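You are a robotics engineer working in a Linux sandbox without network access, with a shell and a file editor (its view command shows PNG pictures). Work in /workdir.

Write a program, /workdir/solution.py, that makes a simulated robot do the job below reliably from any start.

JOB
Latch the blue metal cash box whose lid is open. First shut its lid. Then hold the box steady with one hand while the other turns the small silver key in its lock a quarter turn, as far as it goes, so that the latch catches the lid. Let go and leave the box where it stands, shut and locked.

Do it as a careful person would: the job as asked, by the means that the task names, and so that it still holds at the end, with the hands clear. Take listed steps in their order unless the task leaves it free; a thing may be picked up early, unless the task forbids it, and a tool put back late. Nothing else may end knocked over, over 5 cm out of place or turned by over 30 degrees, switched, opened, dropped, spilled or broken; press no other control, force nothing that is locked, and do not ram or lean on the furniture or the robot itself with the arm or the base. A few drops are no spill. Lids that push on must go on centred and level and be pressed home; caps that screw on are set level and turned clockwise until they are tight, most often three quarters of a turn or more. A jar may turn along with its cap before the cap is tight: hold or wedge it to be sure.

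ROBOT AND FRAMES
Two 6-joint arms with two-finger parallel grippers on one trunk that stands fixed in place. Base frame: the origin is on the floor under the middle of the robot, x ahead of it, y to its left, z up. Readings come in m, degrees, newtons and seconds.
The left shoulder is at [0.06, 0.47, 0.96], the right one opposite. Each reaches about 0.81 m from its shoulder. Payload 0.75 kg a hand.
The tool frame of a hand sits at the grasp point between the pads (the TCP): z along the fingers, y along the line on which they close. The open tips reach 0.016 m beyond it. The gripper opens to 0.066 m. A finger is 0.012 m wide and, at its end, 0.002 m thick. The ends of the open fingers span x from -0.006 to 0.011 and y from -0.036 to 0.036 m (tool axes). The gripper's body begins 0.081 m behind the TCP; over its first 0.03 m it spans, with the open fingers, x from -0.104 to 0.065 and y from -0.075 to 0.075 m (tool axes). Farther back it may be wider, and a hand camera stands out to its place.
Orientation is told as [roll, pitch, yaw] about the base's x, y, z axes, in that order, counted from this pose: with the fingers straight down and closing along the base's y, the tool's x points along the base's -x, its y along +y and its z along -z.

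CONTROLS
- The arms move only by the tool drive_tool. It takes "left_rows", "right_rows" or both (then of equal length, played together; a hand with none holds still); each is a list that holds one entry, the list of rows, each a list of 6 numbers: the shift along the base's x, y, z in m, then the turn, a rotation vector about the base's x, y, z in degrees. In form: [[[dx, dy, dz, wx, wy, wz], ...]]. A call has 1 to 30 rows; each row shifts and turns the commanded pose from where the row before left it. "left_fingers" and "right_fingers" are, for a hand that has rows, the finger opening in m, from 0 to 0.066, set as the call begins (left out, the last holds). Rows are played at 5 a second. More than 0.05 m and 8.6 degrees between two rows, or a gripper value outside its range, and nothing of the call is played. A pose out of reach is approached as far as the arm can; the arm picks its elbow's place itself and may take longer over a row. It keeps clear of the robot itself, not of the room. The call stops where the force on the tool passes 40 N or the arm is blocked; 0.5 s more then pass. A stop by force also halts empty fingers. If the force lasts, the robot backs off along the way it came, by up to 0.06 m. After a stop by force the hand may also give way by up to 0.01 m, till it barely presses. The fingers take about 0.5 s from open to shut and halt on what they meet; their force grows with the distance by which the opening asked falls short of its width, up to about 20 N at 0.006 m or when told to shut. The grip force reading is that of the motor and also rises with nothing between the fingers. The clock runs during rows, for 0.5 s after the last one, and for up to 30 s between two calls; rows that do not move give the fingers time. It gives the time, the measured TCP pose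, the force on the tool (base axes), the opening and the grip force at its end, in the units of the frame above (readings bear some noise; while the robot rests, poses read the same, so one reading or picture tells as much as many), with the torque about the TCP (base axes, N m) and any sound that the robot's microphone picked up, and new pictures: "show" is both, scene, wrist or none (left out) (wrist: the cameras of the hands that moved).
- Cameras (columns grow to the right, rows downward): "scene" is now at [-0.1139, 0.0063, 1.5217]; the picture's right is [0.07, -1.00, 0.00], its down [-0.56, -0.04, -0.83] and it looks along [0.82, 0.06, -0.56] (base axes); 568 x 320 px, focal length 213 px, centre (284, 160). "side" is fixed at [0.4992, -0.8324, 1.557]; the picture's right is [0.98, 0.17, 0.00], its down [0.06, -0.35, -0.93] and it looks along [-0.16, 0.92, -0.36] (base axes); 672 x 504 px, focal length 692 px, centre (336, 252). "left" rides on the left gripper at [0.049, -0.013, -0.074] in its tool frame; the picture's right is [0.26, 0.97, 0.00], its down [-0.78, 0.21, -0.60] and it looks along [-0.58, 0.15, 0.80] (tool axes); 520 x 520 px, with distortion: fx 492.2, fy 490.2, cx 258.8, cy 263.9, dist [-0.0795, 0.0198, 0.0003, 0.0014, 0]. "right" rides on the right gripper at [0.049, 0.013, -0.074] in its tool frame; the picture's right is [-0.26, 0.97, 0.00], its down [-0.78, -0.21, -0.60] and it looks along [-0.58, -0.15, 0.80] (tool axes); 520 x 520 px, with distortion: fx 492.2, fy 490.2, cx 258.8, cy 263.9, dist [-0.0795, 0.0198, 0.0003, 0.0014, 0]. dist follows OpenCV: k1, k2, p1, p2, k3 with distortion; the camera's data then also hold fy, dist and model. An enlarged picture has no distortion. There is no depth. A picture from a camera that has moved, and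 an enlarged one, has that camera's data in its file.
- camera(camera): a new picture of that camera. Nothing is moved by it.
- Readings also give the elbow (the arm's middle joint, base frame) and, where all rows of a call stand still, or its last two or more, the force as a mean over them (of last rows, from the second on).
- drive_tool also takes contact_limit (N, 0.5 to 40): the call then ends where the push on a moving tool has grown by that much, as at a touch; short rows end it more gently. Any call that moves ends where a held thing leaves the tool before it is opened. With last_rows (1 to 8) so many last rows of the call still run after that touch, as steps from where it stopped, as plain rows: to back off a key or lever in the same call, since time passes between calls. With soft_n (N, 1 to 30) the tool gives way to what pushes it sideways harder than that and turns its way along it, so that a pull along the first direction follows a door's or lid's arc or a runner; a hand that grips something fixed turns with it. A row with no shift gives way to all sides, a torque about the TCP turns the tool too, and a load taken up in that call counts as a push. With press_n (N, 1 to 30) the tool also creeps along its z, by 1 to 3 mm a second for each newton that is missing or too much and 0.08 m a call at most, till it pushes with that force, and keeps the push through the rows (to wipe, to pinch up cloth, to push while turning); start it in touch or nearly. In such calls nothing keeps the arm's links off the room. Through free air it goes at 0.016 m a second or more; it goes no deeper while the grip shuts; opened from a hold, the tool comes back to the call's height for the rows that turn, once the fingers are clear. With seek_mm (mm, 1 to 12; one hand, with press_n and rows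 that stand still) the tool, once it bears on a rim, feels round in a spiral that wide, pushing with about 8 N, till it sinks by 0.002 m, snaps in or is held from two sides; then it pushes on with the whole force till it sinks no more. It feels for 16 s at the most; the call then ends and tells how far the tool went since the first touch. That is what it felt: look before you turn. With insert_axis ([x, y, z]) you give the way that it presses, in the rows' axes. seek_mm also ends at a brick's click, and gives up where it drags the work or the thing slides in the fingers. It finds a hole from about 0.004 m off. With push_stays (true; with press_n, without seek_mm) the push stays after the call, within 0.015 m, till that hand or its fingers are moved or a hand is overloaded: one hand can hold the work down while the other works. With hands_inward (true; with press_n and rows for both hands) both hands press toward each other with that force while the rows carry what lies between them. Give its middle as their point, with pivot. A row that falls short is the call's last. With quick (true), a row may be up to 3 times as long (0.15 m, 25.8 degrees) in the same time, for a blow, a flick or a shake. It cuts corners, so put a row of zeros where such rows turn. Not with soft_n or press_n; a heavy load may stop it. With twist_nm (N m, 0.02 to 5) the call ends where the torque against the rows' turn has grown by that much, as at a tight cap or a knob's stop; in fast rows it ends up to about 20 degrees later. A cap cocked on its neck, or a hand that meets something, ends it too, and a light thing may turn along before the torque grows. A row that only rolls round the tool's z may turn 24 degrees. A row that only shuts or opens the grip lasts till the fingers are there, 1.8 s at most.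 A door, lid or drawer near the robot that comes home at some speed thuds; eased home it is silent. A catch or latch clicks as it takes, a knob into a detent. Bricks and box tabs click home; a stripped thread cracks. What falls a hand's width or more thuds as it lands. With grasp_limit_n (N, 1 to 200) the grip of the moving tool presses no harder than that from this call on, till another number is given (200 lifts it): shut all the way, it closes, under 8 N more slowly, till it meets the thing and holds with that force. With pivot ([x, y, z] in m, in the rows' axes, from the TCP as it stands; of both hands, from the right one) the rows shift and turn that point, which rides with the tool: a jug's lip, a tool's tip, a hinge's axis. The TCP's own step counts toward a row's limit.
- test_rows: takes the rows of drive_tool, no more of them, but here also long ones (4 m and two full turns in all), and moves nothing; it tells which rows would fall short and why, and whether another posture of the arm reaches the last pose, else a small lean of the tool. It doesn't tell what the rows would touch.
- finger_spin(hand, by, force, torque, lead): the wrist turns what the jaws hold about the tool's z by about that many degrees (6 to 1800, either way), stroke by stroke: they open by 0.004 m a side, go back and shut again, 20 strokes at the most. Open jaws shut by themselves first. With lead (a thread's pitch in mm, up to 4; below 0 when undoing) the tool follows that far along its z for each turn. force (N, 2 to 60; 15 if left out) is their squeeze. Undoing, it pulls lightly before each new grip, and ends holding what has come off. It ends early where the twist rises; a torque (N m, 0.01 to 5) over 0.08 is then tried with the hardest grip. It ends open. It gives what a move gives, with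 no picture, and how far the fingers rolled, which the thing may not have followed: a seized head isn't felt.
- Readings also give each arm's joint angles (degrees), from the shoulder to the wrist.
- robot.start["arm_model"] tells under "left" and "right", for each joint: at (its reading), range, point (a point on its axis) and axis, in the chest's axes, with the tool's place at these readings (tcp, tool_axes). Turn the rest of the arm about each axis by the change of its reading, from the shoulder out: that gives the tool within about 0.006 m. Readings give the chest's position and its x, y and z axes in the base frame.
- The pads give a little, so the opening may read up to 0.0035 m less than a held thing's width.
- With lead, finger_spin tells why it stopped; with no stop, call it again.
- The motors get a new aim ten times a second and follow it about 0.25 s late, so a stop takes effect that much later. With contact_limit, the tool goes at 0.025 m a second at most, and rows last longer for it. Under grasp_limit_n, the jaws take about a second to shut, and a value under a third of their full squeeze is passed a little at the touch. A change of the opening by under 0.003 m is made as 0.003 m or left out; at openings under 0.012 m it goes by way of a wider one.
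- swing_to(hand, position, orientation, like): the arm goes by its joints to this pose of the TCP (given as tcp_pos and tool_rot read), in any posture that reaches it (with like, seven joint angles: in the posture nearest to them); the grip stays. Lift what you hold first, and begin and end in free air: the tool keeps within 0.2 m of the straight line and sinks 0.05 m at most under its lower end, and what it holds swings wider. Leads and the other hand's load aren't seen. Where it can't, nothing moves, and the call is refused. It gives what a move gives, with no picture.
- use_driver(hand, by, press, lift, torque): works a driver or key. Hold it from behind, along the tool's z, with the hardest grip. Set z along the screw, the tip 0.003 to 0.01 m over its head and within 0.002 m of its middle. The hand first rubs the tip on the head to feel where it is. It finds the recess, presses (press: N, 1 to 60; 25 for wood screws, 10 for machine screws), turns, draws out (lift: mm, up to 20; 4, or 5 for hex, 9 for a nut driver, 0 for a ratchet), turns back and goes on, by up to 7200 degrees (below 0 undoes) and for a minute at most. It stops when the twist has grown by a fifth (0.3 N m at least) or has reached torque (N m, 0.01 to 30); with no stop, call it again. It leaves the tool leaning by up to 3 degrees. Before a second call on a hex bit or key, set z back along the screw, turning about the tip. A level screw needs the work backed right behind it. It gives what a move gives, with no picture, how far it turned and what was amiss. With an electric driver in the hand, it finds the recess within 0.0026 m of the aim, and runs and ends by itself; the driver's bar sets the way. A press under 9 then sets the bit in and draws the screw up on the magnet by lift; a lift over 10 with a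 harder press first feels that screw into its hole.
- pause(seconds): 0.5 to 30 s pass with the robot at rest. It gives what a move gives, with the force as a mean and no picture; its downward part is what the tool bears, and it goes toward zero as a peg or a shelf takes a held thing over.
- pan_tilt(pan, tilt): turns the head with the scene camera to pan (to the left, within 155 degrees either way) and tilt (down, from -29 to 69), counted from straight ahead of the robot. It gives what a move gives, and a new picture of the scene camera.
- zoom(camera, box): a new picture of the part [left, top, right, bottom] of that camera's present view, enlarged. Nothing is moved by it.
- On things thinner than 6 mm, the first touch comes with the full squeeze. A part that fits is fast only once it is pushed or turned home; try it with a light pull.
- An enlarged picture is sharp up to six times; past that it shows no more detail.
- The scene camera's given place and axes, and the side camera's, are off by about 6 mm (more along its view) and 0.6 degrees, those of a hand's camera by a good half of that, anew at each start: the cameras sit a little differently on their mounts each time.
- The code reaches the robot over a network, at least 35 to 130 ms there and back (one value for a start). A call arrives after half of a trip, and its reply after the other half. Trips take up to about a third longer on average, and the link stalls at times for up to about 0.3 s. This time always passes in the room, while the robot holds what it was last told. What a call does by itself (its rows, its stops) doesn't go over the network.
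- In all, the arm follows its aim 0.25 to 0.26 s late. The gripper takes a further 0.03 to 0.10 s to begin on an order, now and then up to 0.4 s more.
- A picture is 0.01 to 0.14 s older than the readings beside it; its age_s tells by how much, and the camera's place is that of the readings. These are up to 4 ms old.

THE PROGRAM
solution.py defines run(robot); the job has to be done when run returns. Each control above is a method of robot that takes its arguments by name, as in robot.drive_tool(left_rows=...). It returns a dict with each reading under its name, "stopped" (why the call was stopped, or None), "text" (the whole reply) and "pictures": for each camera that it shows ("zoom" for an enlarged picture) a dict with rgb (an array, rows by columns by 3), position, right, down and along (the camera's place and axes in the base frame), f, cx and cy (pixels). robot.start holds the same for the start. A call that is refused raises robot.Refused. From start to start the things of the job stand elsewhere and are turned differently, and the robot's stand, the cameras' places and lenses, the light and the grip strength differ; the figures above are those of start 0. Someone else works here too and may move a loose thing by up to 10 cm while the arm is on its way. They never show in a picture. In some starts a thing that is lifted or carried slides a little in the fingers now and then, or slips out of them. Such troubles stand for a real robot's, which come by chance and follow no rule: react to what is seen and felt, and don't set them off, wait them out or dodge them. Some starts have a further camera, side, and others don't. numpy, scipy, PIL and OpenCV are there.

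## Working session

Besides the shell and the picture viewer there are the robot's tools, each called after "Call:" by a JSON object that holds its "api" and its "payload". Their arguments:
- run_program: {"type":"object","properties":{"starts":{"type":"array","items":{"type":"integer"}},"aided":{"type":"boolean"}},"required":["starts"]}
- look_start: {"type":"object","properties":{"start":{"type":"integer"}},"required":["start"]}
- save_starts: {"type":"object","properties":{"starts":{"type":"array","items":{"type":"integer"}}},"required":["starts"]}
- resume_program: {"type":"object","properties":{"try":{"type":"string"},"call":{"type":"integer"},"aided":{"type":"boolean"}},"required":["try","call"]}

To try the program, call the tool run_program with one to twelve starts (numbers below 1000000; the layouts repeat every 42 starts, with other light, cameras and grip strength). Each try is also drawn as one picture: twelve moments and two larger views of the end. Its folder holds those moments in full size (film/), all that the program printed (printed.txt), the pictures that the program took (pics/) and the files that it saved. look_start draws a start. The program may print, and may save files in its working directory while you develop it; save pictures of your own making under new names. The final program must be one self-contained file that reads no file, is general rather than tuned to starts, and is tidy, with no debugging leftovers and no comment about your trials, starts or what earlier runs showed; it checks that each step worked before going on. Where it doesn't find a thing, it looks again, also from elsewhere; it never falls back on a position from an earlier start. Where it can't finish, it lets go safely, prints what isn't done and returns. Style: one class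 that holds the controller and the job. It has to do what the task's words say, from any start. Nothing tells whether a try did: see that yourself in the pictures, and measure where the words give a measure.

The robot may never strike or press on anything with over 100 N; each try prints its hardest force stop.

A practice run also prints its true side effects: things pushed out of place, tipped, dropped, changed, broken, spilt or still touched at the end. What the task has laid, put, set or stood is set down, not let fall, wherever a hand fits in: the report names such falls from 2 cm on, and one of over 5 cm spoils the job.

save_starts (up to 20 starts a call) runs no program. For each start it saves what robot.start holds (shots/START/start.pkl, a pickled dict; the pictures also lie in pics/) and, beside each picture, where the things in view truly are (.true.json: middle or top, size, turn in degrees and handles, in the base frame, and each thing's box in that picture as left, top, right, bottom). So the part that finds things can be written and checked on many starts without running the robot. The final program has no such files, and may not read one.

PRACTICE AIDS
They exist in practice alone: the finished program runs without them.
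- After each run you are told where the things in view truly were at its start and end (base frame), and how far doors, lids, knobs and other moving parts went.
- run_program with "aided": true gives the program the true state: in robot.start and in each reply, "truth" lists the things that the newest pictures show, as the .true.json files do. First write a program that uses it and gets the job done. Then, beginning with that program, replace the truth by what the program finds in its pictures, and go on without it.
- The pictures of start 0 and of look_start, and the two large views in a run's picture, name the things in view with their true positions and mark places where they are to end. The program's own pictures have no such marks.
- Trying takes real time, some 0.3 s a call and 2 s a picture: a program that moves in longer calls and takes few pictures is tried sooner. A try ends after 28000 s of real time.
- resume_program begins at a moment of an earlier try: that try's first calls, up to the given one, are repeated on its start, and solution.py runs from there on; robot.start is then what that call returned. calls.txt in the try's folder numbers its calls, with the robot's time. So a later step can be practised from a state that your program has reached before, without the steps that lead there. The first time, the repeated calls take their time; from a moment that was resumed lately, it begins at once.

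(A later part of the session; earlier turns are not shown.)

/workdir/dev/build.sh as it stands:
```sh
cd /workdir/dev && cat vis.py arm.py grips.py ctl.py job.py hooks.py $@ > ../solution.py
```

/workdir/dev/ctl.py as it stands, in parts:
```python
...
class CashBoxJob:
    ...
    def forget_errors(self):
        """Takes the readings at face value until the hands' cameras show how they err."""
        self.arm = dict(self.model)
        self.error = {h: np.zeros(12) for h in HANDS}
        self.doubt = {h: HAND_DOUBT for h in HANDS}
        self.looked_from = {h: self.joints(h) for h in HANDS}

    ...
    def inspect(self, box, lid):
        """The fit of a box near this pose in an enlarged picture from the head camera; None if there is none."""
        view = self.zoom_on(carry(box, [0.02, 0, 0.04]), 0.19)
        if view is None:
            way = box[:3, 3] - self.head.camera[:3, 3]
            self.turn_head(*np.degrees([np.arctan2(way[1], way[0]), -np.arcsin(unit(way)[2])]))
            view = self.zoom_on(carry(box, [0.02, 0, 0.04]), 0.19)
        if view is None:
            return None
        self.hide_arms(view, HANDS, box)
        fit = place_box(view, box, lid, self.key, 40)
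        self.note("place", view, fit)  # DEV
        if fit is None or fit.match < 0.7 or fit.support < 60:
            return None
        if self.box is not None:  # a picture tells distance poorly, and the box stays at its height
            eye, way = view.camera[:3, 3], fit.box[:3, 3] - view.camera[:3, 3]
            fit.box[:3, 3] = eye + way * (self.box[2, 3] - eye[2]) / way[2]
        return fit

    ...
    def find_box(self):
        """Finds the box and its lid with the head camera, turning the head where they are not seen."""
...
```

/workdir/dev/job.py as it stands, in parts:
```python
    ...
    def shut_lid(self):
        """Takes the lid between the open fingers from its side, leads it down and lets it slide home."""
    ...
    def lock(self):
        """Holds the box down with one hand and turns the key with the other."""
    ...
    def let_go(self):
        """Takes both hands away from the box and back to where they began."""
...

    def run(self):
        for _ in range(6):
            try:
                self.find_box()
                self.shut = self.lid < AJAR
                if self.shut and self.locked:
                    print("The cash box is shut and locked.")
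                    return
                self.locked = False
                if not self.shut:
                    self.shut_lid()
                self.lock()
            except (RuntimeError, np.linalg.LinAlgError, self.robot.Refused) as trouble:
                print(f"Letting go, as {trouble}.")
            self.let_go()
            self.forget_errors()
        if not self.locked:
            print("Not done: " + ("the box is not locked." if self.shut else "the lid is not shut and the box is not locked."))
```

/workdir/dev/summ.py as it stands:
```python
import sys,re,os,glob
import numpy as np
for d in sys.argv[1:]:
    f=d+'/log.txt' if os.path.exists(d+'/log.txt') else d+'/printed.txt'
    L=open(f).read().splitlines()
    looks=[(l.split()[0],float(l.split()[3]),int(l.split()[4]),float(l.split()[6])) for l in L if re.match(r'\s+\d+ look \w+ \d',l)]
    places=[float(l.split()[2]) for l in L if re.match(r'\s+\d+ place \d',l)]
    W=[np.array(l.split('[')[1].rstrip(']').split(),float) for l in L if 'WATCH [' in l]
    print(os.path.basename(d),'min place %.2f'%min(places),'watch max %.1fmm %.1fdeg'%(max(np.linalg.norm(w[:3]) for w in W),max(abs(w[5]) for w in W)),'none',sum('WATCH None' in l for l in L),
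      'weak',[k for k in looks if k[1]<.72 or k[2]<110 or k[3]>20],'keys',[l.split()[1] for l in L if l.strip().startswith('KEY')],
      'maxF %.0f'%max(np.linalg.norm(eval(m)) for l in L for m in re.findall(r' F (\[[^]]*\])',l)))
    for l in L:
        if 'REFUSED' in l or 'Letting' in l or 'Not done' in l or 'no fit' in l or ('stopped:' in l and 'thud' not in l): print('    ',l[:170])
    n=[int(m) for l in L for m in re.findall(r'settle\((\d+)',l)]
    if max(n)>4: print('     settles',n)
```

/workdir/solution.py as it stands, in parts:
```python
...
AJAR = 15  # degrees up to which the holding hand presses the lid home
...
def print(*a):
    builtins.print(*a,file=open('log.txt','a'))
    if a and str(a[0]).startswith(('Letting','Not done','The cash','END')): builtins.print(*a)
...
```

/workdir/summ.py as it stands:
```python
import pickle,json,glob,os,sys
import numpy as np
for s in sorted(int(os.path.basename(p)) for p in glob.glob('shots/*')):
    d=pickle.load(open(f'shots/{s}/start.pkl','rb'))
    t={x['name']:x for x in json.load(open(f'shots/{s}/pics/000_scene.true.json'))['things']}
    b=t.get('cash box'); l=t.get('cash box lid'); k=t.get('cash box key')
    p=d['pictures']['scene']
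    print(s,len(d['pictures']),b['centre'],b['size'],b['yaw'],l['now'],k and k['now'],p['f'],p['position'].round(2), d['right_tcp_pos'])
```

```bash
cd /workdir/dev; cp job.py job_old3.py; cp ctl.py ctl_old3.py
python3 - <<'E'
import re
s=open('ctl.py').read()
s=s.replace("""        if fit is None or fit.match < 0.7 or fit.support < 60:
            return None
        if self.box is not None:""","""        if fit is None or fit.match < 0.7 or fit.support < 80:
            return None
        if self.box is not None:""")
open('ctl.py','w').write(s)
s=open('job.py').read()
a=s.index("    def run(self):")
s=s[:a]+'''    def run(self):
        """Does what is left of the job, lets go and looks at the result, until the box is shut and locked."""
        for _ in range(6):
            try:
                self.find_box()
                self.shut = self.lid < AJAR
                self.locked = self.locked and self.shut
                if self.locked:
                    break
                if not self.shut:
                    self.shut_lid()
                self.lock()
            except (RuntimeError, np.linalg.LinAlgError, self.robot.Refused) as trouble:
                print(f"Letting go, as {trouble}.")
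            self.let_go()
            self.forget_errors()
        if self.locked:
            print("The cash box is shut and locked.")
        else:
            print("Not done: the box is not locked." if self.shut else "Not done: the box is neither shut nor locked.")
'''
open('job.py','w').write(s)
E
sh build.sh; python3 -c "import ast;ast.parse(open('../solution.py').read())"
```

```text
(no output)
```

Call:
{"api": "run_program", "payload": {"starts": [18,20,21,22,23,24,25,28,29,30], "aided": true}}

```text
start 18: the program ran to its end; ended at 101 s after 77 calls; force stops 0; side effects: none; picture: runs/018_start18/film.png
truly, at the start (base frame, m): cash box lid middle [0.524, 0.051, 1.092], turned to 105.0 degrees (shut 0.0, open 105.0); cash box middle [0.41, 0.052, 0.994], turned -90.0 degrees; cash box key middle [0.326, 0.056, 0.994], turned to 90.0 degrees (shut 0.0, open 90.0); pen test card middle [0.59, 0.71, 0.92], turned -87.0 degrees
truly, at the end (base frame, m): cash box lid middle [0.408, 0.051, 1.037], turned to -0.0 degrees (shut 0.0, open 105.0); cash box middle [0.41, 0.053, 0.994], turned -90.0 degrees; cash box key middle [0.326, 0.055, 1.0], turned to 0.0 degrees (shut 0.0, open 90.0); pen test card middle [0.59, 0.71, 0.92], turned -87.0 degrees
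truly, parts that move: cash box lid turns from 0 (shut) to 105 (open) degrees: 105 at the start, -0 to 105 on the way, -0 at the end; cash box key turns from 0 (shut) to 90 (open) degrees: 90 at the start, -0 to 90 on the way, 0 at the end; pen button slides from 0 (shut) to 7 (open) mm: -0 at the start, -0 to -0 on the way, -0 at the end; pocket clip turns from 0 (shut) to 7 (open) degrees: -0 at the start, -0 to -0 on the way, -0 at the end
The cash box is shut and locked.
END 77 99.0 {'lid': -0.0, 'box': [0.41, 0.053, 0.994, -90.0], 'key': 0.0}

start 20: the program ran to its end; ended at 101 s after 80 calls; force stops 0; side effects: none; picture: runs/018_start20/film.png
truly, at the start (base frame, m): cash box lid middle [0.574, -0.059, 1.092], turned to 105.0 degrees (shut 0.0, open 105.0); cash box middle [0.46, -0.058, 0.994], turned -90.0 degrees; cash box key middle [0.376, -0.054, 0.994], turned to 90.0 degrees (shut 0.0, open 90.0); sponge middle [0.4, 0.68, 0.936]; stock card middle [0.64, 0.53, 0.92], turned -90.0 degrees; pen test card middle [0.64, 0.36, 0.92], turned -87.0 degrees; rubber stamp middle [0.64, 0.66, 0.959], turned -90.0 degrees; unsealed ruler middle [0.44, 0.815, 0.921], turned -93.0 degrees
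truly, at the end (base frame, m): cash box lid middle [0.459, -0.057, 1.037], turned to -0.0 degrees (shut 0.0, open 105.0); cash box middle [0.461, -0.056, 0.994], turned -91.0 degrees; cash box key middle [0.377, -0.053, 1.0], turned to 0.0 degrees (shut 0.0, open 90.0); sponge middle [0.4, 0.68, 0.936]; stock card middle [0.64, 0.53, 0.92], turned -90.0 degrees; pen test card middle [0.64, 0.36, 0.92], turned -87.0 degrees; rubber stamp middle [0.64, 0.66, 0.959], turned -90.0 degrees; unsealed ruler middle [0.44, 0.815, 0.921], turned -93.0 degrees
truly, parts that move: cash box lid turns from 0 (shut) to 105 (open) degrees: 105 at the start, -0 to 105 on the way, -0 at the end; cash box key turns from 0 (shut) to 90 (open) degrees: 90 at the start, -0 to 90 on the way, 0 at the end
The cash box is shut and locked.
END 80 99.8 {'lid': -0.0, 'box': [0.461, -0.056, 0.994, -91.0], 'key': 0.0}

start 21: the program ran to its end; ended at 110 s after 85 calls; force stops 0; side effects: none; picture: runs/018_start21/film.png
truly, at the start (base frame, m): cash box lid middle [0.574, 0.095, 1.092], turned to 105.0 degrees (shut 0.0, open 105.0); cash box middle [0.46, 0.096, 0.994], turned -90.0 degrees; cash box key middle [0.376, 0.1, 0.994], turned to 90.0 degrees (shut 0.0, open 90.0)
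truly, at the end (base frame, m): cash box lid middle [0.458, 0.094, 1.037], turned to -0.0 degrees (shut 0.0, open 105.0); cash box middle [0.461, 0.096, 0.994], turned -90.0 degrees; cash box key middle [0.376, 0.098, 1.0], turned to 0.0 degrees (shut 0.0, open 90.0)
truly, parts that move: cash box lid turns from 0 (shut) to 105 (open) degrees: 105 at the start, -0 to 105 on the way, -0 at the end; cash box key turns from 0 (shut) to 90 (open) degrees: 90 at the start, -0 to 90 on the way, 0 at the end; hang flap turns from 0 (shut) to 150 (open) degrees: -1.8 at the start, -1.8 to -1.8 on the way, -1.8 at the end; pen button slides from 0 (shut) to 7 (open) mm: -0 at the start, -0 to -0 on the way, -0 at the end
The cash box is shut and locked.
END 85 108.2 {'lid': -0.0, 'box': [0.461, 0.096, 0.994, -90.0], 'key': 0.0}

start 22: the program ran to its end; ended at 107 s after 82 calls; force stops 0; side effects: none; picture: runs/018_start22/film.png
truly, at the start (base frame, m): cash box lid middle [0.609, -0.101, 1.092], turned to 105.0 degrees (shut 0.0, open 105.0); cash box middle [0.495, -0.1, 0.994], turned -90.0 degrees; cash box key middle [0.411, -0.096, 0.994], turned to 90.0 degrees (shut 0.0, open 90.0); sponge middle [0.5, 0.68, 0.936]
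truly, at the end (base frame, m): cash box lid middle [0.494, -0.099, 1.037], turned to -0.0 degrees (shut 0.0, open 105.0); cash box middle [0.496, -0.098, 0.994], turned -91.0 degrees; cash box key middle [0.412, -0.095, 1.0], turned to 0.0 degrees (shut 0.0, open 90.0); sponge middle [0.5, 0.68, 0.936]
truly, parts that move: cash box lid turns from 0 (shut) to 105 (open) degrees: 105 at the start, -0 to 105 on the way, -0 at the end; cash box key turns from 0 (shut) to 90 (open) degrees: 90 at the start, -0 to 90 on the way, 0 at the end
The cash box is shut and locked.
END 82 105.2 {'lid': -0.0, 'box': [0.496, -0.098, 0.994, -91.0], 'key': 0.0}

start 23: the program ran to its end; ended at 107 s after 84 calls; force stops 0; side effects: none; picture: runs/018_start23/film.png
truly, at the start (base frame, m): cash box lid middle [0.574, 0.149, 1.092], turned to 105.0 degrees (shut 0.0, open 105.0); cash box middle [0.46, 0.15, 0.994], turned -90.0 degrees; cash box key middle [0.376, 0.154, 0.994], turned to 90.0 degrees (shut 0.0, open 90.0); sponge middle [0.4, 0.78, 0.936]; pen test card middle [0.64, 0.46, 0.92], turned -87.0 degrees; paper ream middle [0.48, 0.15, 0.944], turned 0.0 degrees; stock card middle [0.64, 0.63, 0.92], turned -90.0 degrees
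truly, at the end (base frame, m): cash box lid middle [0.461, 0.141, 1.037], turned to -0.0 degrees (shut 0.0, open 105.0); cash box middle [0.463, 0.143, 0.994], turned -90.0 degrees; cash box key middle [0.379, 0.145, 1.0], turned to 0.0 degrees (shut 0.0, open 90.0); sponge middle [0.4, 0.78, 0.936]; pen test card middle [0.64, 0.46, 0.92], turned -87.0 degrees; paper ream middle [0.48, 0.15, 0.944], turned 0.0 degrees
truly, parts that move: cash box lid turns from 0 (shut) to 105 (open) degrees: 105 at the start, -0 to 105 on the way, -0 at the end; cash box key turns from 0 (shut) to 90 (open) degrees: 90 at the start, -0 to 90 on the way, 0 at the end
The cash box is shut and locked.
END 84 105.5 {'lid': -0.0, 'box': [0.463, 0.143, 0.994, -90.0], 'key': 0.0}

start 24: the program ran to its end; ended at 114 s after 87 calls; force stops 0; side effects: none; picture: runs/018_start24/film.png
truly, at the start (base frame, m): cash box lid middle [0.524, 0.073, 1.092], turned to 105.0 degrees (shut 0.0, open 105.0); cash box middle [0.41, 0.074, 0.994], turned -90.0 degrees; cash box key middle [0.326, 0.078, 0.994], turned to 90.0 degrees (shut 0.0, open 90.0); pen test card middle [0.59, 0.61, 0.92], turned -87.0 degrees
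truly, at the end (base frame, m): cash box lid middle [0.407, 0.073, 1.037], turned to -0.0 degrees (shut 0.0, open 105.0); cash box middle [0.41, 0.075, 0.994], turned -90.0 degrees; cash box key middle [0.326, 0.077, 1.0], turned to 0.0 degrees (shut 0.0, open 90.0); pen test card middle [0.59, 0.61, 0.92], turned -87.0 degrees
truly, parts that move: cash box lid turns from 0 (shut) to 105 (open) degrees: 105 at the start, -0 to 105 on the way, -0 at the end; cash box key turns from 0 (shut) to 90 (open) degrees: 90 at the start, -0 to 90 on the way, 0 at the end; pen button slides from 0 (shut) to 7 (open) mm: -0 at the start, -0 to -0 on the way, -0 at the end
The cash box is shut and locked.
END 87 112.1 {'lid': -0.0, 'box': [0.41, 0.075, 0.994, -90.0], 'key': 0.0}

start 25: the program ran to its end; ended at 117 s after 89 calls; force stops 0; side effects: none; picture: runs/018_start25/film.png
truly, at the start (base frame, m): cash box lid middle [0.649, -0.051, 1.092], turned to 105.0 degrees (shut 0.0, open 105.0); cash box middle [0.535, -0.05, 0.994], turned -90.0 degrees; cash box key middle [0.451, -0.046, 0.994], turned to 90.0 degrees (shut 0.0, open 90.0); sponge middle [0.35, 0.73, 0.936]; pen test card middle [0.59, 0.41, 0.92], turned -87.0 degrees; stock card middle [0.59, 0.58, 0.92], turned -90.0 degrees; rubber stamp middle [0.59, 0.71, 0.959], turned -90.0 degrees
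truly, at the end (base frame, m): cash box lid middle [0.53, -0.05, 1.037], turned to -0.0 degrees (shut 0.0, open 105.0); cash box middle [0.533, -0.048, 0.994], turned -91.0 degrees; cash box key middle [0.449, -0.045, 1.0], turned to 0.0 degrees (shut 0.0, open 90.0); sponge middle [0.35, 0.73, 0.936]; pen test card middle [0.59, 0.41, 0.92], turned -87.0 degrees; stock card middle [0.59, 0.58, 0.92], turned -90.0 degrees; rubber stamp middle [0.59, 0.71, 0.959], turned -90.0 degrees
truly, parts that move: cash box lid turns from 0 (shut) to 105 (open) degrees: 105 at the start, -0 to 105 on the way, -0 at the end; cash box key turns from 0 (shut) to 90 (open) degrees: 90 at the start, -0 to 90 on the way, 0 at the end; pen button slides from 0 (shut) to 7 (open) mm: -0 at the start, -0 to -0 on the way, -0 at the end; hang flap turns from 0 (shut) to 150 (open) degrees: -1.8 at the start, -1.8 to -1.8 on the way, -1.8 at the end
The cash box is shut and locked.
END 89 115.4 {'lid': -0.0, 'box': [0.533, -0.048, 0.994, -91.0], 'key': 0.0}

start 28: the program ran to its end; ended at 108 s after 84 calls; force stops 0; side effects: none; picture: runs/018_start28/film.png
truly, at the start (base frame, m): cash box lid middle [0.624, 0.144, 1.092], turned to 105.0 degrees (shut 0.0, open 105.0); cash box middle [0.51, 0.145, 0.994], turned -90.0 degrees; cash box key middle [0.426, 0.149, 0.994], turned to 90.0 degrees (shut 0.0, open 90.0); sponge middle [0.45, 0.73, 0.936]
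truly, at the end (base frame, m): cash box lid middle [0.507, 0.14, 1.037], turned to -0.0 degrees (shut 0.0, open 105.0); cash box middle [0.509, 0.141, 0.994], turned -90.0 degrees; cash box key middle [0.425, 0.143, 1.0], turned to 0.0 degrees (shut 0.0, open 90.0); sponge middle [0.45, 0.73, 0.936]
truly, parts that move: cash box lid turns from 0 (shut) to 105 (open) degrees: 105 at the start, -0 to 105 on the way, -0 at the end; cash box key turns from 0 (shut) to 90 (open) degrees: 90 at the start, -0 to 90 on the way, 0 at the end
The cash box is shut and locked.
END 84 106.7 {'lid': -0.0, 'box': [0.509, 0.141, 0.994, -90.0], 'key': 0.0}

start 29: the program ran to its end; ended at 110 s after 81 calls; force stops 0; side effects: none; picture: runs/018_start29/film.png
truly, at the start (base frame, m): cash box lid middle [0.524, 0.086, 1.092], turned to 105.0 degrees (shut 0.0, open 105.0); cash box middle [0.41, 0.087, 0.994], turned -90.0 degrees; cash box key middle [0.326, 0.091, 0.994], turned to 90.0 degrees (shut 0.0, open 90.0); pen test card middle [0.59, 0.71, 0.92], turned -87.0 degrees
truly, at the end (base frame, m): cash box lid middle [0.409, 0.085, 1.037], turned to -0.0 degrees (shut 0.0, open 105.0); cash box middle [0.411, 0.086, 0.994], turned -90.0 degrees; cash box key middle [0.327, 0.089, 1.0], turned to 0.0 degrees (shut 0.0, open 90.0); pen test card middle [0.59, 0.71, 0.92], turned -87.0 degrees
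truly, parts that move: cash box lid turns from 0 (shut) to 105 (open) degrees: 105 at the start, -0 to 105 on the way, -0 at the end; cash box key turns from 0 (shut) to 90 (open) degrees: 90 at the start, -0 to 90 on the way, 0 at the end; hang flap turns from 0 (shut) to 150 (open) degrees: -1.8 at the start, -1.8 to -1.8 on the way, -1.8 at the end; pen button slides from 0 (shut) to 7 (open) mm: -0 at the start, -0 to -0 on the way, -0 at the end
The cash box is shut and locked.
END 81 108.3 {'lid': -0.0, 'box': [0.411, 0.086, 0.994, -90.0], 'key': 0.0}

start 30: the program ran to its end; ended at 172 s after 152 calls; force stops 0; side effects: none; picture: runs/018_start30/film.png
truly, at the start (base frame, m): cash box lid middle [0.574, 0.068, 1.092], turned to 105.0 degrees (shut 0.0, open 105.0); cash box middle [0.46, 0.069, 0.994], turned -90.0 degrees; cash box key middle [0.376, 0.073, 0.994], turned to 90.0 degrees (shut 0.0, open 90.0); sponge middle [0.4, 0.68, 0.936]; stock card middle [0.64, 0.53, 0.92], turned -90.0 degrees; pen test card middle [0.64, 0.36, 0.92], turned -87.0 degrees; unsealed ruler middle [0.44, 0.815, 0.921], turned -93.0 degrees; rubber stamp middle [0.64, 0.66, 0.959], turned -90.0 degrees
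truly, at the end (base frame, m): cash box lid middle [0.444, 0.115, 1.037], turned to -0.0 degrees (shut 0.0, open 105.0); cash box middle [0.447, 0.116, 0.994], turned -95.0 degrees; cash box key middle [0.363, 0.127, 0.994], turned to 90.0 degrees (shut 0.0, open 90.0); paper ream middle [0.48, 0.069, 0.944], turned 0.0 degrees
truly, parts that move: cash box lid turns from 0 (shut) to 105 (open) degrees: 105 at the start, -0 to 105 on the way, -0 at the end; cash box key turns from 0 (shut) to 90 (open) degrees: 90 at the start, 90 to 90 on the way, 90 at the end; hang flap turns from 0 (shut) to 150 (open) degrees: -1.8 at the start, -1.8 to -1.8 on the way, -1.8 at the end
Letting go, as the lid does not shut fully.
Letting go, as the left hand does not get to its place.
Letting go, as the left hand gets no view of the box.
Letting go, as the left hand gets no view of the box.
Letting go, as the left hand gets no view of the box.
Letting go, as the left hand gets no view of the box.
Not done: the box is not locked.
END 152 172.3 {'lid': -0.0, 'box': [0.447, 0.116, 0.994, -95.0], 'key': 90.0}
```

```bash
cd /workdir/dev; python3 summ.py ../runs/018_*; cut -c1-230 ../runs/018_start30/log.txt
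```

```text
018_start18 min place 0.90 watch max 0.7mm 0.2deg none 0 weak [] keys ['-1.0', '90.0', '90.0'] maxF 21
018_start20 min place 0.89 watch max 1.1mm 0.4deg none 0 weak [] keys ['-1.0', '90.0', '90.0'] maxF 21
018_start21 min place 0.91 watch max 0.4mm 0.2deg none 0 weak [] keys ['-3.0', '90.0', '90.0'] maxF 25
018_start22 min place 0.91 watch max 2.3mm 0.3deg none 0 weak [] keys ['-4.0', '90.0', '90.0'] maxF 24
018_start23 min place 0.91 watch max 8.4mm 0.3deg none 0 weak [] keys ['-4.0', '90.0', '90.0'] maxF 22
018_start24 min place 0.90 watch max 0.4mm 0.3deg none 0 weak [] keys ['-5.0', '91.0', '90.0'] maxF 24
     settles [1, 2, 1, 2, 1, 4, 5]
018_start25 min place 0.82 watch max 2.0mm 0.2deg none 0 weak [] keys ['None', '89.0', '89.0'] maxF 25
018_start28 min place 0.88 watch max 4.3mm 0.5deg none 0 weak [] keys ['-4.0', '91.0', '91.0'] maxF 28
018_start29 min place 0.93 watch max 1.2mm 0.3deg none 0 weak [] keys ['0.0', '90.0', '89.0'] maxF 20
018_start30 min place 0.40 watch max 1.8mm 0.7deg none 1 weak [('14', 0.38, 84, 4.0), ('17', 0.41, 91, 3.0), ('30', 0.45, 68, 1.0), ('45', 0.56, 116, 4.0), ('69', 0.62, 213, 2.0), ('71', 0.57, 186, 4.0), ('74', 0.65, 215, 5.0), ('77', 0.67, 216, 4.0), ('80', 0.71, 230, 3.0), ('121', 1.0, 83, 2.0)] keys ['109.0', '0.0'] maxF 26
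     Letting go, as the lid does not shut fully.
        call 127 drive_tool t 138.0 stopped: None {'left hand out of reach, approached as far as the arm can': 'row 7 (row 7: joint 6 at its end (1 is at the shoulder); short 
        call 128 drive_tool t 138.7 stopped: None {'left hand out of reach, approached as far as the arm can': 'row 1 (row 1: joint 6 at its end (1 is at the shoulder); short 
        call 129 drive_tool t 139.5 stopped: None {'left hand out of reach, approached as far as the arm can': 'row 1 (row 1: joint 6 at its end (1 is at the shoulder); short 
        call 130 drive_tool t 140.2 stopped: None {'left hand out of reach, approached as far as the arm can': 'row 1 (row 1: joint 6 at its end (1 is at the shoulder); short 
        call 131 drive_tool t 141.0 stopped: None {'left hand out of reach, approached as far as the arm can': 'row 1 (row 1: joint 6 at its end (1 is at the shoulder); short 
        call 132 drive_tool t 141.8 stopped: None {'left hand out of reach, approached as far as the arm can': 'row 1 (row 1: joint 6 at its end (1 is at the shoulder); short 
        call 133 drive_tool t 142.5 stopped: None {'left hand out of reach, approached as far as the arm can': 'row 1 (row 1: joint 6 at its end (1 is at the shoulder); short 
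        call 134 drive_tool t 143.3 stopped: None {'left hand out of reach, approached as far as the arm can': 'row 1 (row 1: joint 6 at its end (1 is at the shoulder); short 
     Letting go, as the left hand does not get to its place.
        call 136 drive_tool t 145.8 stopped: None {'left hand out of reach, approached as far as the arm can': 'row 4 (row 4: joint 6 at its end (1 is at the shoulder); short 
     Letting go, as the left hand gets no view of the box.
     Letting go, as the left hand gets no view of the box.
     Letting go, as the left hand gets no view of the box.
     Letting go, as the left hand gets no view of the box.
     Not done: the box is not locked.
     settles [2, 1, 1, 2, 3, 8, 1, 1, 1, 1, 1, 2, 1, 1, 1, 8]
   2 place 0.94 300 [0.4724 0.0638 1.0112] yaw -0.5 lid 108.5 {'lid': 105.0, 'box': [0.46, 0.069, 0.994, -90.0], 'key': 90.0}
PLAN left (1, -12, 0) 8 [ 4. 29. 71. 89. 74. 99.] [20. 12. 97. 65. 67. -3.]
   6 place 0.92 283 [0.4714 0.0635 1.0123] yaw -0.4 lid 108.7 {'lid': 105.0, 'box': [0.46, 0.069, 0.994, -90.0], 'key': 90.0}
   WATCH [ 0.2 -0.1  0.   0.   0.   0.1]
   7 look left 0.83 325 chi 7 change [ 6.  -1.3 -2.5  0.7 -9.1 -0.9] sd [2.2 0.6 1.4] lid 111.2 key 0.0 {'lid': 105.0, 'box': [0.46, 0.069, 0.994, -90.0], 'key': 90.0}
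   11 place 0.94 291 [0.4719 0.0636 1.0118] yaw -0.4 lid 109.0 {'lid': 105.0, 'box': [0.46, 0.069, 0.994, -90.0], 'key': 90.0}
   WATCH [ 0.2 -0.   0.   0.   0.   0.1]
entry left n 11 t 11.6 inbox [113.4 172.  124.1] ('err', [-1.2, -1.3, 5.9, 0.8, -5.0, -0.3]) F [3.1, -0.9, 5.7] M [0.18, 0.03, 0.4] w 0.066 q [  4.  28.  72.  89.  75. 103.]
settle(2) left n 13 t 14.4 inbox [128.2 138.3 111.7] ('err', [1.1, 0.0, -1.9, 0.1, 0.3, -0.0]) F [-23.7, 2.9, -2.9] M [0.2, -0.02, 0.4] w 0.066 q [  8.  32.  66.  88.  71. 113.]
   14 look left 0.38 84 chi 4 change [ 7.1  7.7 -4.4  0.1 -0.9  0.5] sd [1.4 1.3 1.6] lid 111.4 key 0.0 {'lid': 105.0, 'box': [0.46, 0.069, 0.994, -90.0], 'key': 90.0}
   15 place 0.93 285 [0.4714 0.0636 1.0123] yaw -0.4 lid 110.4 {'lid': 105.0, 'box': [0.46, 0.069, 0.994, -90.0], 'key': 90.0}
   WATCH [ 0.2 -0.1  0.   0.   0.   0.1]
settle(1) left n 16 t 16.0 inbox [127.6 137.8 111.2] ('err', [0.5, -0.5, -2.4, 0.2, 0.2, -0.0]) F [14.9, -1.3, 2.7] M [-0.11, 0.03, -0.43] w 0.066 q [  8.  32.  66.  89.  71. 112.]
   17 look left 0.41 91 chi 3 change [ 6.1  7.5 -7.1 -0.2 -0.8  1. ] sd [1.4 1.1 1.4] lid 111.4 key 0.0 {'lid': 105.0, 'box': [0.46, 0.069, 0.994, -90.0], 'key': 90.0}
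   18 place 0.92 284 [0.4716 0.0636 1.0121] yaw -0.4 lid 110.0 {'lid': 105.0, 'box': [0.46, 0.069, 0.994, -90.0], 'key': 90.0}
   WATCH [ 0.2 -0.   0.   0.   0.   0.1]
settle(1) left n 19 t 17.7 inbox [127.6 137.7 111.4] ('err', [0.5, -0.6, -2.2, 0.0, 0.3, -0.1]) F [12.7, -2.2, 2.2] M [0.16, 0.04, -0.03] w 0.066 q [  8.  32.  67.  89.  71. 112.]
   20 look left 0.81 179 chi 15 change [17.2  2.9 -8.2  3.6  5.7  2.3] sd [1.2 1.1 1. ] lid 109.5 key 0.0 {'lid': 105.0, 'box': [0.46, 0.069, 0.994, -90.0], 'key': 90.0}
settle(2) left n 22 t 20.1 inbox [128.2 137.6 114.5] ('err', [1.1, -0.7, 0.9, -0.2, -0.2, -0.1]) F [-0.2, -0.1, -8.8] M [0.09, 0.01, 0.47] w 0.066 q [  8.  30.  71.  94.  74. 103.]
   23 look left 0.9 206 chi 2 change [-1.7  0.5  1.1 -0.8 -0.8  0.1] sd [1.1 0.7 1. ] lid 110.2 key 0.0 {'lid': 105.0, 'box': [0.46, 0.069, 0.994, -90.0], 'key': 90.0}
settle(3) left n 26 t 24.4 inbox [134.3  96.6 109. ] ('err', [1.0, -0.7, -2.4, -0.1, 0.1, 0.2]) F [16.9, -3.8, 2.7] M [0.17, 0.03, 0.12] w 0.066 q [ 13.  33.  66.  94.  69. 105.]
arc left n 28 t 29.3 inbox [ 69.4 101.8 116.7] ('err', [3.7, -2.0, -8.6, 0.5, 1.0, 0.1]) F [22.5, -6.6, -0.1] M [-0.01, 0.08, 0.48] w 0.042 q [13. 27. 78. 97. 80. 64.]
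arc left n 29 t 33.0 inbox [  2.2 100.   98.7] ('err', [-1.3, 1.5, -3.2, 0.5, -0.2, -0.3]) F [21.2, -5.9, -0.9] M [-0.08, -0.03, 0.44] w 0.0423 q [14. 22. 82. 83. 88. 36.]
   30 look left 0.45 68 chi 1 change [ 0.6 -0.2  0.2 -0.7 -0.6 -1.3] sd [2.7 5.  2.4] lid 46.5 key 0.0 {'lid': 33.5, 'box': [0.46, 0.069, 0.994, -90.0], 'key': 90.0}
arc left n 31 t 35.9 inbox [-21.5  89.1  63. ] ('err', [3.0, -0.1, -12.6, 1.0, 1.4, -0.0]) F [19.8, -3.7, -0.9] M [-0.18, 0.2, -0.4] w 0.0605 q [18. 18. 85. 70. 83. 22.]
   32 look left 0.9 154 chi 8 change [-10.7   5.8  -2.7  -2.1   1.4  -2.4] sd [0.8 0.9 1.5] lid 19.3 key 0.0 {'lid': 13.0, 'box': [0.46, 0.069, 0.994, -90.0], 'key': 90.0}
arc left n 33 t 38.1 inbox [-38.4  88.6  50.3] ('err', [-0.1, 1.2, -1.4, 0.5, -0.1, 0.0]) F [20.6, -4.9, -1.5] M [-0.03, 0.19, -0.41] w 0.0606 q [21. 12. 92. 65. 71. 12.]
   34 look left 0.91 158 chi 5 change [ 2.4  2.6  3.8  1.1 -0.8 -1.2] sd [1.2 1.  2.1] lid 14.5 key 0.0 {'lid': 9.5, 'box': [0.462, 0.065, 0.994, -90.0], 'key': 90.0}
settle(8) left n 42 t 48.1 inbox [-42.8  86.   45.8] ('err', [-0.4, -1.5, 4.3, -0.6, -0.6, -0.3]) F [3.6, -0.1, 25.8] M [0.71, -0.58, 0.25] w 0.0559 q [22. 10. 98. 69. 66.  3.]
   45 look left 0.56 116 chi 4 change [-0.1  4.2 -0.6 -0.6 -2.1 -0.4] sd [2.1 1.7 1.5] lid 1.6 key 0.0 {'lid': 6.8, 'box': [0.446, 0.117, 0.994, -95.0], 'key': 90.0}
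   47 place 0.96 167 [0.4581 0.1139 1.0108] yaw -4.9 lid 5.1 {'lid': 6.9, 'box': [0.446, 0.117, 0.994, -95.0], 'key': 90.0}
PLAN left None 8 [ 86.   7. 120.  93. -77.  43.] [ 75.  16. 119.  83. -69. -59.]
   call 49 swing_to t 57.2 stopped: None {'heard': 'thud'}
   54 place 0.96 118 [0.4623 0.1128 1.0073] yaw -5.3 lid -0.3 {'lid': -0.0, 'box': [0.446, 0.117, 0.994, -95.0], 'key': 90.0}
   WATCH [ 0.3 -1.8  0.   0.   0.  -0.3]
   55 look left 0.74 217 chi 8 change [ -3.7 -23.8  15.2   1.3  -1.4   1.5] sd [0.6 1.5 1.3] lid 8.2 key 0.0 {'lid': -0.0, 'box': [0.446, 0.117, 0.994, -95.0], 'key': 90.0}
   57 place 0.95 143 [0.4607 0.1129 1.009 ] yaw -5.5 lid -1.0 {'lid': -0.0, 'box': [0.446, 0.117, 0.994, -95.0], 'key': 90.0}
   WATCH [ 0.5 -1.4  0.   0.   0.  -0.5]
entry left n 57 t 65.0 inbox [-172.1   -0.7   31.5] ('err', [-1.0, -2.6, 5.2, 0.8, 3.6, 1.4]) F [0.3, -2.7, 5.9] M [-0.08, 0.19, -0.44] w 0.0657 q [ 86.   4. 125.  93. -76.  48.]
PLAN right (-1, (-0.012, 0.045), 90, 25, 180) 10 [ 43.  30.  62.  56.  47. 114.] [ 43.  32.  70.  66.  41. 100.]
   62 place 0.93 125 [0.4613 0.113  1.0084] yaw -5.6 lid -1.2 {'lid': -0.0, 'box': [0.446, 0.117, 0.994, -95.0], 'key': 90.0}
   WATCH [ 0.4 -1.4  0.   0.   0.  -0.7]
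   63 look right 0.96 172 chi 5 change [ 7.5  1.7  1.8 -7.4 -2.2  0.7] sd [4.8 1.2 2.9] lid 7.4 key 0.0 {'lid': -0.0, 'box': [0.446, 0.117, 0.994, -95.0], 'key': 90.0}
   65 place 0.92 109 [0.4621 0.113  1.0074] yaw -5.5 lid -0.7 {'lid': -0.0, 'box': [0.446, 0.117, 0.994, -95.0], 'key': 90.0}
   WATCH [ 0.2 -1.6  0.   0.   0.  -0.6]
entry right n 65 t 72.3 inbox [-10.9 -62.1  90.6] ('err', [1.0, -1.5, 3.7, -5.1, -1.1, 0.2]) F [5.6, 3.6, 6.9] M [-0.2, 0.11, 0.32] w 0.066 q [ 43.  28.  66.  60.  45. 111.]
settle(1) right n 67 t 75.9 inbox [-12.9 -60.6  42.3] ('err', [-0.9, 0.3, 0.4, 0.0, -0.4, 0.1]) F [5.9, 5.4, 7.5] M [-0.14, 0.04, 0.43] w 0.0 q [43. 29. 76. 80. 40. 91.]
press right n 68 t 78.0 inbox [-12.7 -60.5  42.6]  F [5.8, 6.4, 13.0] M [-0.37, -0.17, 0.06] w 0.0 q [42. 30. 76. 82. 40. 88.]
   69 look left 0.62 213 chi 2 change [-4.   1.4  3.7 -0.9 -0.4 -0.3] sd [1.6 1.1 1.3] lid 8.1 key 0.0 {'lid': -0.0, 'box': [0.446, 0.117, 0.994, -94.0], 'key': 90.0}
settle(1) left n 70 t 80.2 inbox [-152.9    0.1  -16.8] ('err', [-1.6, -1.8, -0.3, -0.2, 0.2, -0.0]) F [-0.2, -3.5, 6.0] M [0.01, 0.35, -0.1] w 0.0657 q [ 82.  13. 128.  84. -76.  62.]
   71 look left 0.57 186 chi 4 change [-6.3 -2.9  0.9 -0.5 -0.9  0.9] sd [1.1 0.8 0.9] lid 7.6 key 0.0 {'lid': -0.0, 'box': [0.447, 0.117, 0.994, -94.0], 'key': 90.0}
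   72 place 0.96 116 [0.461  0.1131 1.0089] yaw -5.0 lid -0.6 {'lid': -0.0, 'box': [0.447, 0.117, 0.994, -94.0], 'key': 90.0}
   WATCH [ 0.8 -1.1  0.   0.   0.  -0. ]
settle(1) left n 73 t 81.8 inbox [-151.3    1.7  -17.1] ('err', [0.1, -0.3, -0.6, -0.0, -0.1, -0.2]) F [1.1, -10.1, -3.7] M [0.04, 0.45, -0.23] w 0.0657 q [ 82.  13. 129.  83. -76.  63.]
   74 look left 0.65 215 chi 5 change [-8.1 -2.8 -1.1 -1.1 -2.6  0.8] sd [1.1 0.8 0.7] lid 7.6 key 0.0 {'lid': -0.0, 'box': [0.447, 0.117, 0.994, -94.0], 'key': 90.0}
   75 place 0.98 118 [0.4607 0.1131 1.0093] yaw -5.0 lid -0.9 {'lid': -0.0, 'box': [0.447, 0.117, 0.994, -94.0], 'key': 90.0}
   WATCH [ 1.  -1.1  0.   0.   0.  -0.1]
settle(1) left n 76 t 83.4 inbox [-151.1    4.   -18.7] ('err', [0.5, 1.9, -2.2, 0.2, 0.3, 0.4]) F [-0.3, -8.5, -5.6] M [0.0, -0.23, 0.07] w 0.0657 q [ 82.  13. 129.  84. -76.  62.]
   77 look left 0.67 216 chi 4 change [-10.2  -1.5  -0.   -1.6  -2.7   0.2] sd [1.  0.8 0.6] lid 7.2 key 0.0 {'lid': -0.0, 'box': [0.447, 0.117, 0.994, -94.0], 'key': 90.0}
   78 place 0.98 118 [0.4616 0.113  1.0085] yaw -5.0 lid -0.7 {'lid': -0.0, 'box': [0.447, 0.117, 0.994, -94.0], 'key': 90.0}
   WATCH [ 0.9 -1.3  0.   0.   0.  -0.1]
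settle(1) left n 79 t 85.1 inbox [-151.3    3.3  -17.7] ('err', [0.3, 1.3, -1.2, 0.2, 0.1, 0.1]) F [1.0, 5.4, -5.1] M [0.0, 0.41, -0.29] w 0.0657 q [ 82.  13. 129.  84. -76.  62.]
   80 look left 0.71 230 chi 3 change [-10.6  -1.   -0.4  -1.7  -2.9  -0.4] sd [1.  0.8 0.6] lid 6.9 key 0.0 {'lid': -0.0, 'box': [0.447, 0.117, 0.994, -94.0], 'key': 90.0}
settle(2) left n 82 t 87.4 inbox [-151.5    2.8  -18.6] ('err', [0.1, 0.8, -2.1, 0.2, 0.4, -0.1]) F [-1.0, 1.6, -10.5] M [0.02, 0.02, -0.13] w 0.0657 q [ 80.  12. 128.  85. -73.  58.]
   83 look left 0.72 243 chi 1 change [-0.7  1.1 -1.3  0.1 -0.7 -0.1] sd [0.8 0.6 0.5] lid 7.2 key 0.0 {'lid': -0.0, 'box': [0.447, 0.117, 0.994, -94.0], 'key': 90.0}
   KEY 109.0 90.0
Letting go, as the lid does not shut fully.
   96 place 0.92 172 [0.4605 0.1119 1.0097] yaw -5.1 lid -1.3 {'lid': -0.0, 'box': [0.447, 0.116, 0.994, -95.0], 'key': 90.0}
PLAN left None 14 [ 85.   6. 122. -90.  77. 127.] [  73.   16.  120. -100.   69.  116.]
   101 place 0.92 61 [0.4595 0.1118 1.0109] yaw -5.0 lid -1.5 {'lid': -0.0, 'box': [0.447, 0.116, 0.994, -95.0], 'key': 90.0}
   103 place 0.81 75 [0.9729 0.1063 0.6148] yaw -4.9 lid 1.1 {'lid': -0.0, 'box': [0.447, 0.116, 0.994, -95.0], 'key': 90.0}
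   104 place 0.71 45 [0.9653 0.1555 0.6248] yaw -4.9 lid -1.1 {'lid': -0.0, 'box': [0.447, 0.116, 0.994, -95.0], 'key': 90.0}
   105 place 0.4 40 [1.0162 0.1273 0.6342] yaw 30.0 lid -0.7 {'lid': -0.0, 'box': [0.447, 0.116, 0.994, -95.0], 'key': 90.0}
   WATCH None
   106 look left 0.87 213 chi 14 change [ -4.2 -25.1   3.3   3.1  -6.4 -11. ] sd [0.6 0.7 1.5] lid 0.2 key 90.0 {'lid': -0.0, 'box': [0.447, 0.116, 0.994, -95.0], 'key': 90.0}
   109 place 0.94 150 [0.4611 0.112  1.0093] yaw -5.3 lid -1.3 {'lid': -0.0, 'box': [0.447, 0.116, 0.994, -95.0], 'key': 90.0}
   WATCH [ 0.1  0.   0.   0.   0.  -0.2]
entry left n 109 t 116.5 inbox [-169.     0.6   32.8] ('err', [2.0, 0.5, 4.5, -0.4, -1.8, -4.2]) F [1.9, -1.8, 6.3] M [-0.04, 0.37, -0.29] w 0.0657 q [ 82.   3. 124. -87.  78. 132.]
PLAN right (-1, (-0.012, 0.045), 90, 25, 0) 10 [ 43.  30.  60.  55.  47. -64.] [ 43.  32.  69.  64.  42. -77.]
   112 place 0.93 129 [0.4614 0.1119 1.0089] yaw -5.3 lid -1.2 {'lid': -0.0, 'box': [0.447, 0.116, 0.994, -95.0], 'key': 90.0}
   WATCH [ 0.1 -0.1  0.   0.   0.  -0.3]
   113 look right 0.87 245 chi 1 change [ 10.9  -8.9 -10.1  -0.9   0.4   1.2] sd [0.9 0.7 1. ] lid -0.5 key 90.0 {'lid': -0.0, 'box': [0.447, 0.116, 0.994, -95.0], 'key': 90.0}
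   116 place 0.89 116 [0.4615 0.1121 1.0088] yaw -5.4 lid -1.3 {'lid': -0.0, 'box': [0.447, 0.116, 0.994, -95.0], 'key': 90.0}
   WATCH [-0.   0.   0.   0.   0.  -0.3]
entry right n 116 t 123.3 inbox [-12.3 -60.5  91.4] ('err', [-0.6, -3.1, -2.7, -0.9, 0.8, 0.9]) F [-16.0, -17.7, -5.6] M [-0.3, 0.14, 0.36] w 0.066 q [ 45.  29.  60.  53.  47. -62.]
settle(1) right n 118 t 126.8 inbox [-11.6 -58.2  46. ] ('err', [0.3, -0.8, -3.2, -0.2, -0.0, -0.1]) F [5.4, 3.1, 6.8] M [-0.22, 0.12, 0.41] w 0.0 q [ 45.  30.  68.  61.  40. -72.]
press right n 119 t 129.0 inbox [-12.3 -56.4  35.6]  F [10.8, 7.4, 12.9] M [-0.02, 0.17, 0.41] w 0.0 q [ 45.  30.  70.  66.  38. -78.]
press right n 120 t 131.1 inbox [-12.1 -56.   35.4]  F [9.9, 7.5, 13.6] M [0.15, 0.21, 0.38] w 0.0 q [ 45.  30.  71.  67.  38. -78.]
   121 look left 1.0 83 chi 2 change [ 0.7  2.4 -4.2  2.6  0.9  1.1] sd [7.1 7.4 5.3] lid 0.5 key 90.0 {'lid': -0.0, 'box': [0.447, 0.116, 0.994, -95.0], 'key': 90.0}
settle(1) left n 122 t 132.9 inbox [-152.3    0.9  -15.6] ('err', [-1.0, 1.0, -1.1, 0.4, 0.1, -0.2]) F [-5.1, 12.6, 3.2] M [0.09, -0.21, 0.37] w 0.0657 q [ 80.  10. 123. -88.  78. 141.]
   123 look left 0.77 134 chi 2 change [-5.8 -2.6 -4.4  0.3  0.3 -0.5] sd [2.4 2.1 2.5] lid -0.2 key 90.0 {'lid': -0.0, 'box': [0.447, 0.116, 0.994, -95.0], 'key': 90.0}
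settle(1) left n 124 t 134.3 inbox [-151.2   -0.5  -16.3] ('err', [-0.1, -0.5, -1.8, 0.0, 0.2, -0.0]) F [-3.3, 4.0, -6.9] M [-0.02, -0.04, 0.22] w 0.0657 q [ 79.  10. 123. -89.  78. 141.]
   125 look left 0.78 139 chi 0 change [-0.  -0.2  0.3  0.1 -0.2 -0.1] sd [1.8 1.8 2.3] lid -0.2 key 90.0 {'lid': -0.0, 'box': [0.447, 0.116, 0.994, -95.0], 'key': 90.0}
   KEY 0.0 90.0
   call 127 drive_tool t 138.0 stopped: None {'left hand out of reach, approached as far as the arm can': 'row 7 (row 7: joint 6 at its end (1 is at the shoulder); short by 0.002 m and 5.0 degrees)'}
   call 128 drive_tool t 138.7 stopped: None {'left hand out of reach, approached as far as the arm can': 'row 1 (row 1: joint 6 at its end (1 is at the shoulder); short by 0.003 m and 5.0 degrees)'}
   call 129 drive_tool t 139.5 stopped: None {'left hand out of reach, approached as far as the arm can': 'row 1 (row 1: joint 6 at its end (1 is at the shoulder); short by 0.003 m and 5.0 degrees)'}
   call 130 drive_tool t 140.2 stopped: None {'left hand out of reach, approached as far as the arm can': 'row 1 (row 1: joint 6 at its end (1 is at the shoulder); short by 0.002 m and 5.0 degrees)'}
   call 131 drive_tool t 141.0 stopped: None {'left hand out of reach, approached as far as the arm can': 'row 1 (row 1: joint 6 at its end (1 is at the shoulder); short by 0.001 m and 8.0 degrees)'}
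   call 132 drive_tool t 141.8 stopped: None {'left hand out of reach, approached as far as the arm can': 'row 1 (row 1: joint 6 at its end (1 is at the shoulder); short by 0.003 m and 5.0 degrees)'}
   call 133 drive_tool t 142.5 stopped: None {'left hand out of reach, approached as far as the arm can': 'row 1 (row 1: joint 6 at its end (1 is at the shoulder); short by 0.003 m and 5.0 degrees)'}
   call 134 drive_tool t 143.3 stopped: None {'left hand out of reach, approached as far as the arm can': 'row 1 (row 1: joint 6 at its end (1 is at the shoulder); short by 0.003 m and 5.0 degrees)'}
settle(8) left n 134 t 143.3 inbox [-137.    -3.6  -10.6] ('err', [-13.7, -4.4, 9.8, 52.2, -3.3, -7.6]) F [-2.1, 1.7, -9.0] M [0.08, -0.34, 0.25] w 0.0296 q [ 76.  10. 120. -88.  75. 175.]
Letting go, as the left hand does not get to its place.
   call 136 drive_tool t 145.8 stopped: None {'left hand out of reach, approached as far as the arm can': 'row 4 (row 4: joint 6 at its end (1 is at the shoulder); short by 0.034 m and 4.0 degrees)'}
   142 place 1.0 130 [0.4623 0.1123 1.0084] yaw -5.4 lid -1.2 {'lid': -0.0, 'box': [0.447, 0.116, 0.994, -95.0], 'key': 90.0}
PLAN left None 28 [ 84.   6. 123.  89. -76.  38.] [ 73.  15. 120.  79. -69. -64.]
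Letting go, as the left hand gets no view of the box.
   145 place 1.0 128 [0.4611 0.1121 1.0096] yaw -5.3 lid -1.6 {'lid': -0.0, 'box': [0.447, 0.116, 0.994, -95.0], 'key': 90.0}
PLAN left None 38 [ 84.   6. 123.  89. -76.  38.] [ 73.  16. 120.  79. -69. -64.]
Letting go, as the left hand gets no view of the box.
   148 place 1.0 126 [0.4615 0.1122 1.0091] yaw -5.4 lid -1.4 {'lid': -0.0, 'box': [0.447, 0.116, 0.994, -95.0], 'key': 90.0}
PLAN left None 48 [ 84.   6. 123.  89. -76.  38.] [ 73.  15. 121.  79. -69. -64.]
Letting go, as the left hand gets no view of the box.
   151 place 1.0 127 [0.4614 0.1121 1.0093] yaw -5.3 lid -1.6 {'lid': -0.0, 'box': [0.447, 0.116, 0.994, -95.0], 'key': 90.0}
PLAN left None 58 [ 84.   6. 123.  89. -76.  38.] [ 73.  16. 120.  79. -69. -64.]
Letting go, as the left hand gets no view of the box.
Not done: the box is not locked.
END 152 172.3 {'lid': -0.0, 'box': [0.447, 0.116, 0.994, -95.0], 'key': 90.0}
```

View /workdir/runs/018_start30/film.png

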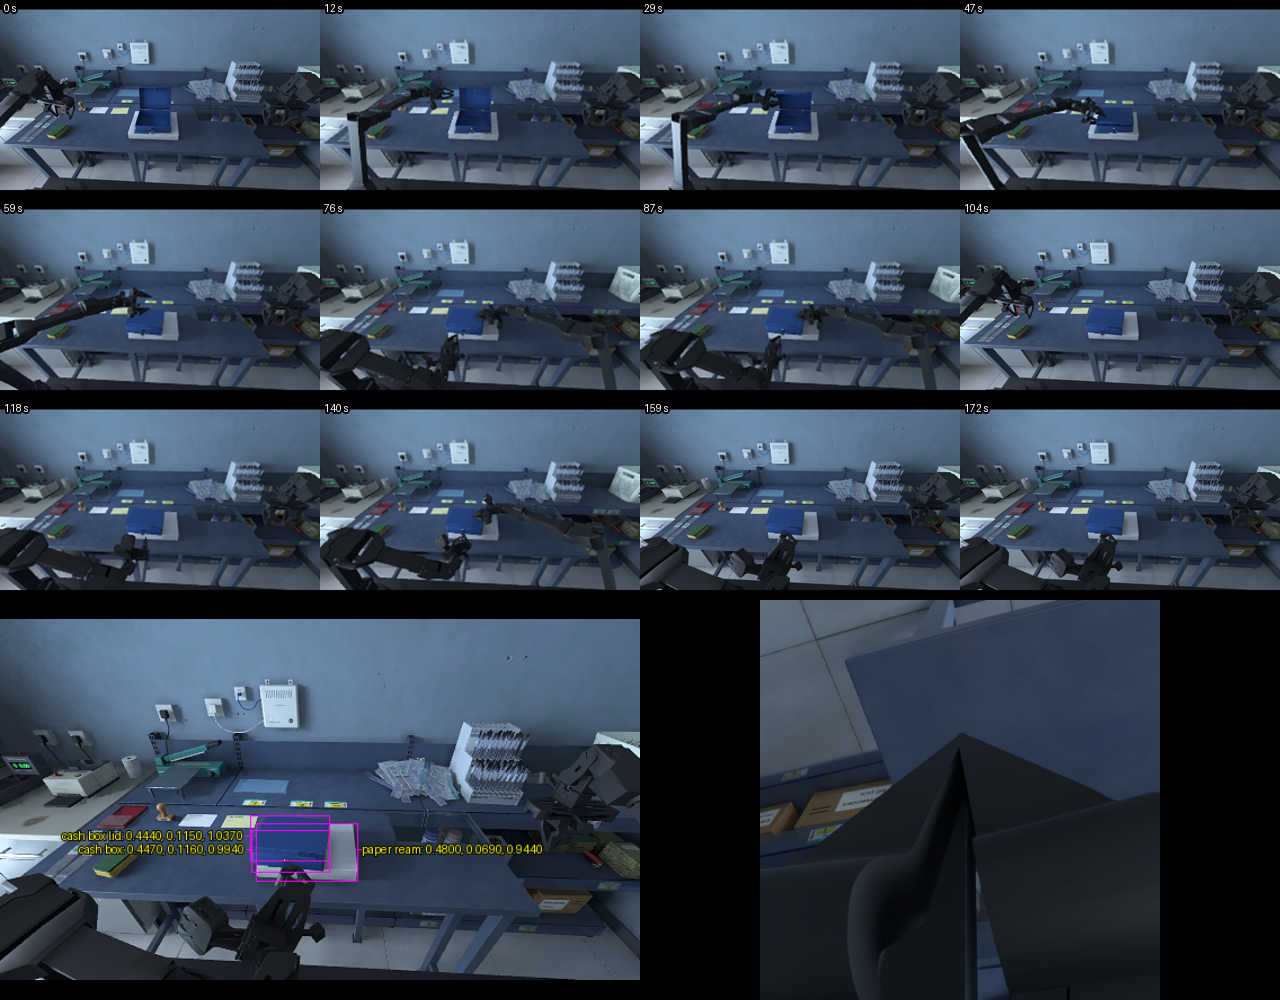

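```bash
cd /workdir/runs/018_start30; cat ../../dev/mont.py; python3 ../../dev/mont.py /tmp/m.png 4 fit_007.jpg fit_014.jpg fit_020.jpg fit_023.jpg fit_030.jpg fit_032.jpg fit_034.jpg fit_045.jpg fit_055.jpg fit_063.jpg fit_071.jpg fit_083.jpg; ls pics | head -50
```

```text
import sys
from PIL import Image
out=sys.argv[1]; cols=int(sys.argv[2]); fs=sys.argv[3:]
ims=[Image.open(f).convert('RGB') for f in fs]
w=max(i.width for i in ims); h=max(i.height for i in ims)
W=Image.new('RGB',(w*cols,h*((len(ims)+cols-1)//cols)))
for i,im in enumerate(ims): W.paste(im,((i%cols)*w,(i//cols)*h))
W.save(out)
000_left.json
000_left.png
000_right.json
000_right.png
000_scene.json
000_scene.png
000_side.json
000_side.png
001_scene.json
001_scene.png
002_zoom.json
002_zoom.png
007_zoom.json
007_zoom.png
008_left.json
008_left.png
013_zoom.json
013_zoom.png
016_left.json
016_left.png
017_zoom.json
017_zoom.png
019_left.json
019_left.png
020_zoom.json
020_zoom.png
023_left.json
023_left.png
026_left.json
026_left.png
035_left.json
035_left.png
038_left.json
038_left.png
040_left.json
040_left.png
054_left.json
054_left.png
055_scene.json
055_scene.png
056_zoom.json
056_zoom.png
064_zoom.json
064_zoom.png
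065_left.json
065_left.png
068_zoom.json
068_zoom.png
074_zoom.json
074_zoom.png
```

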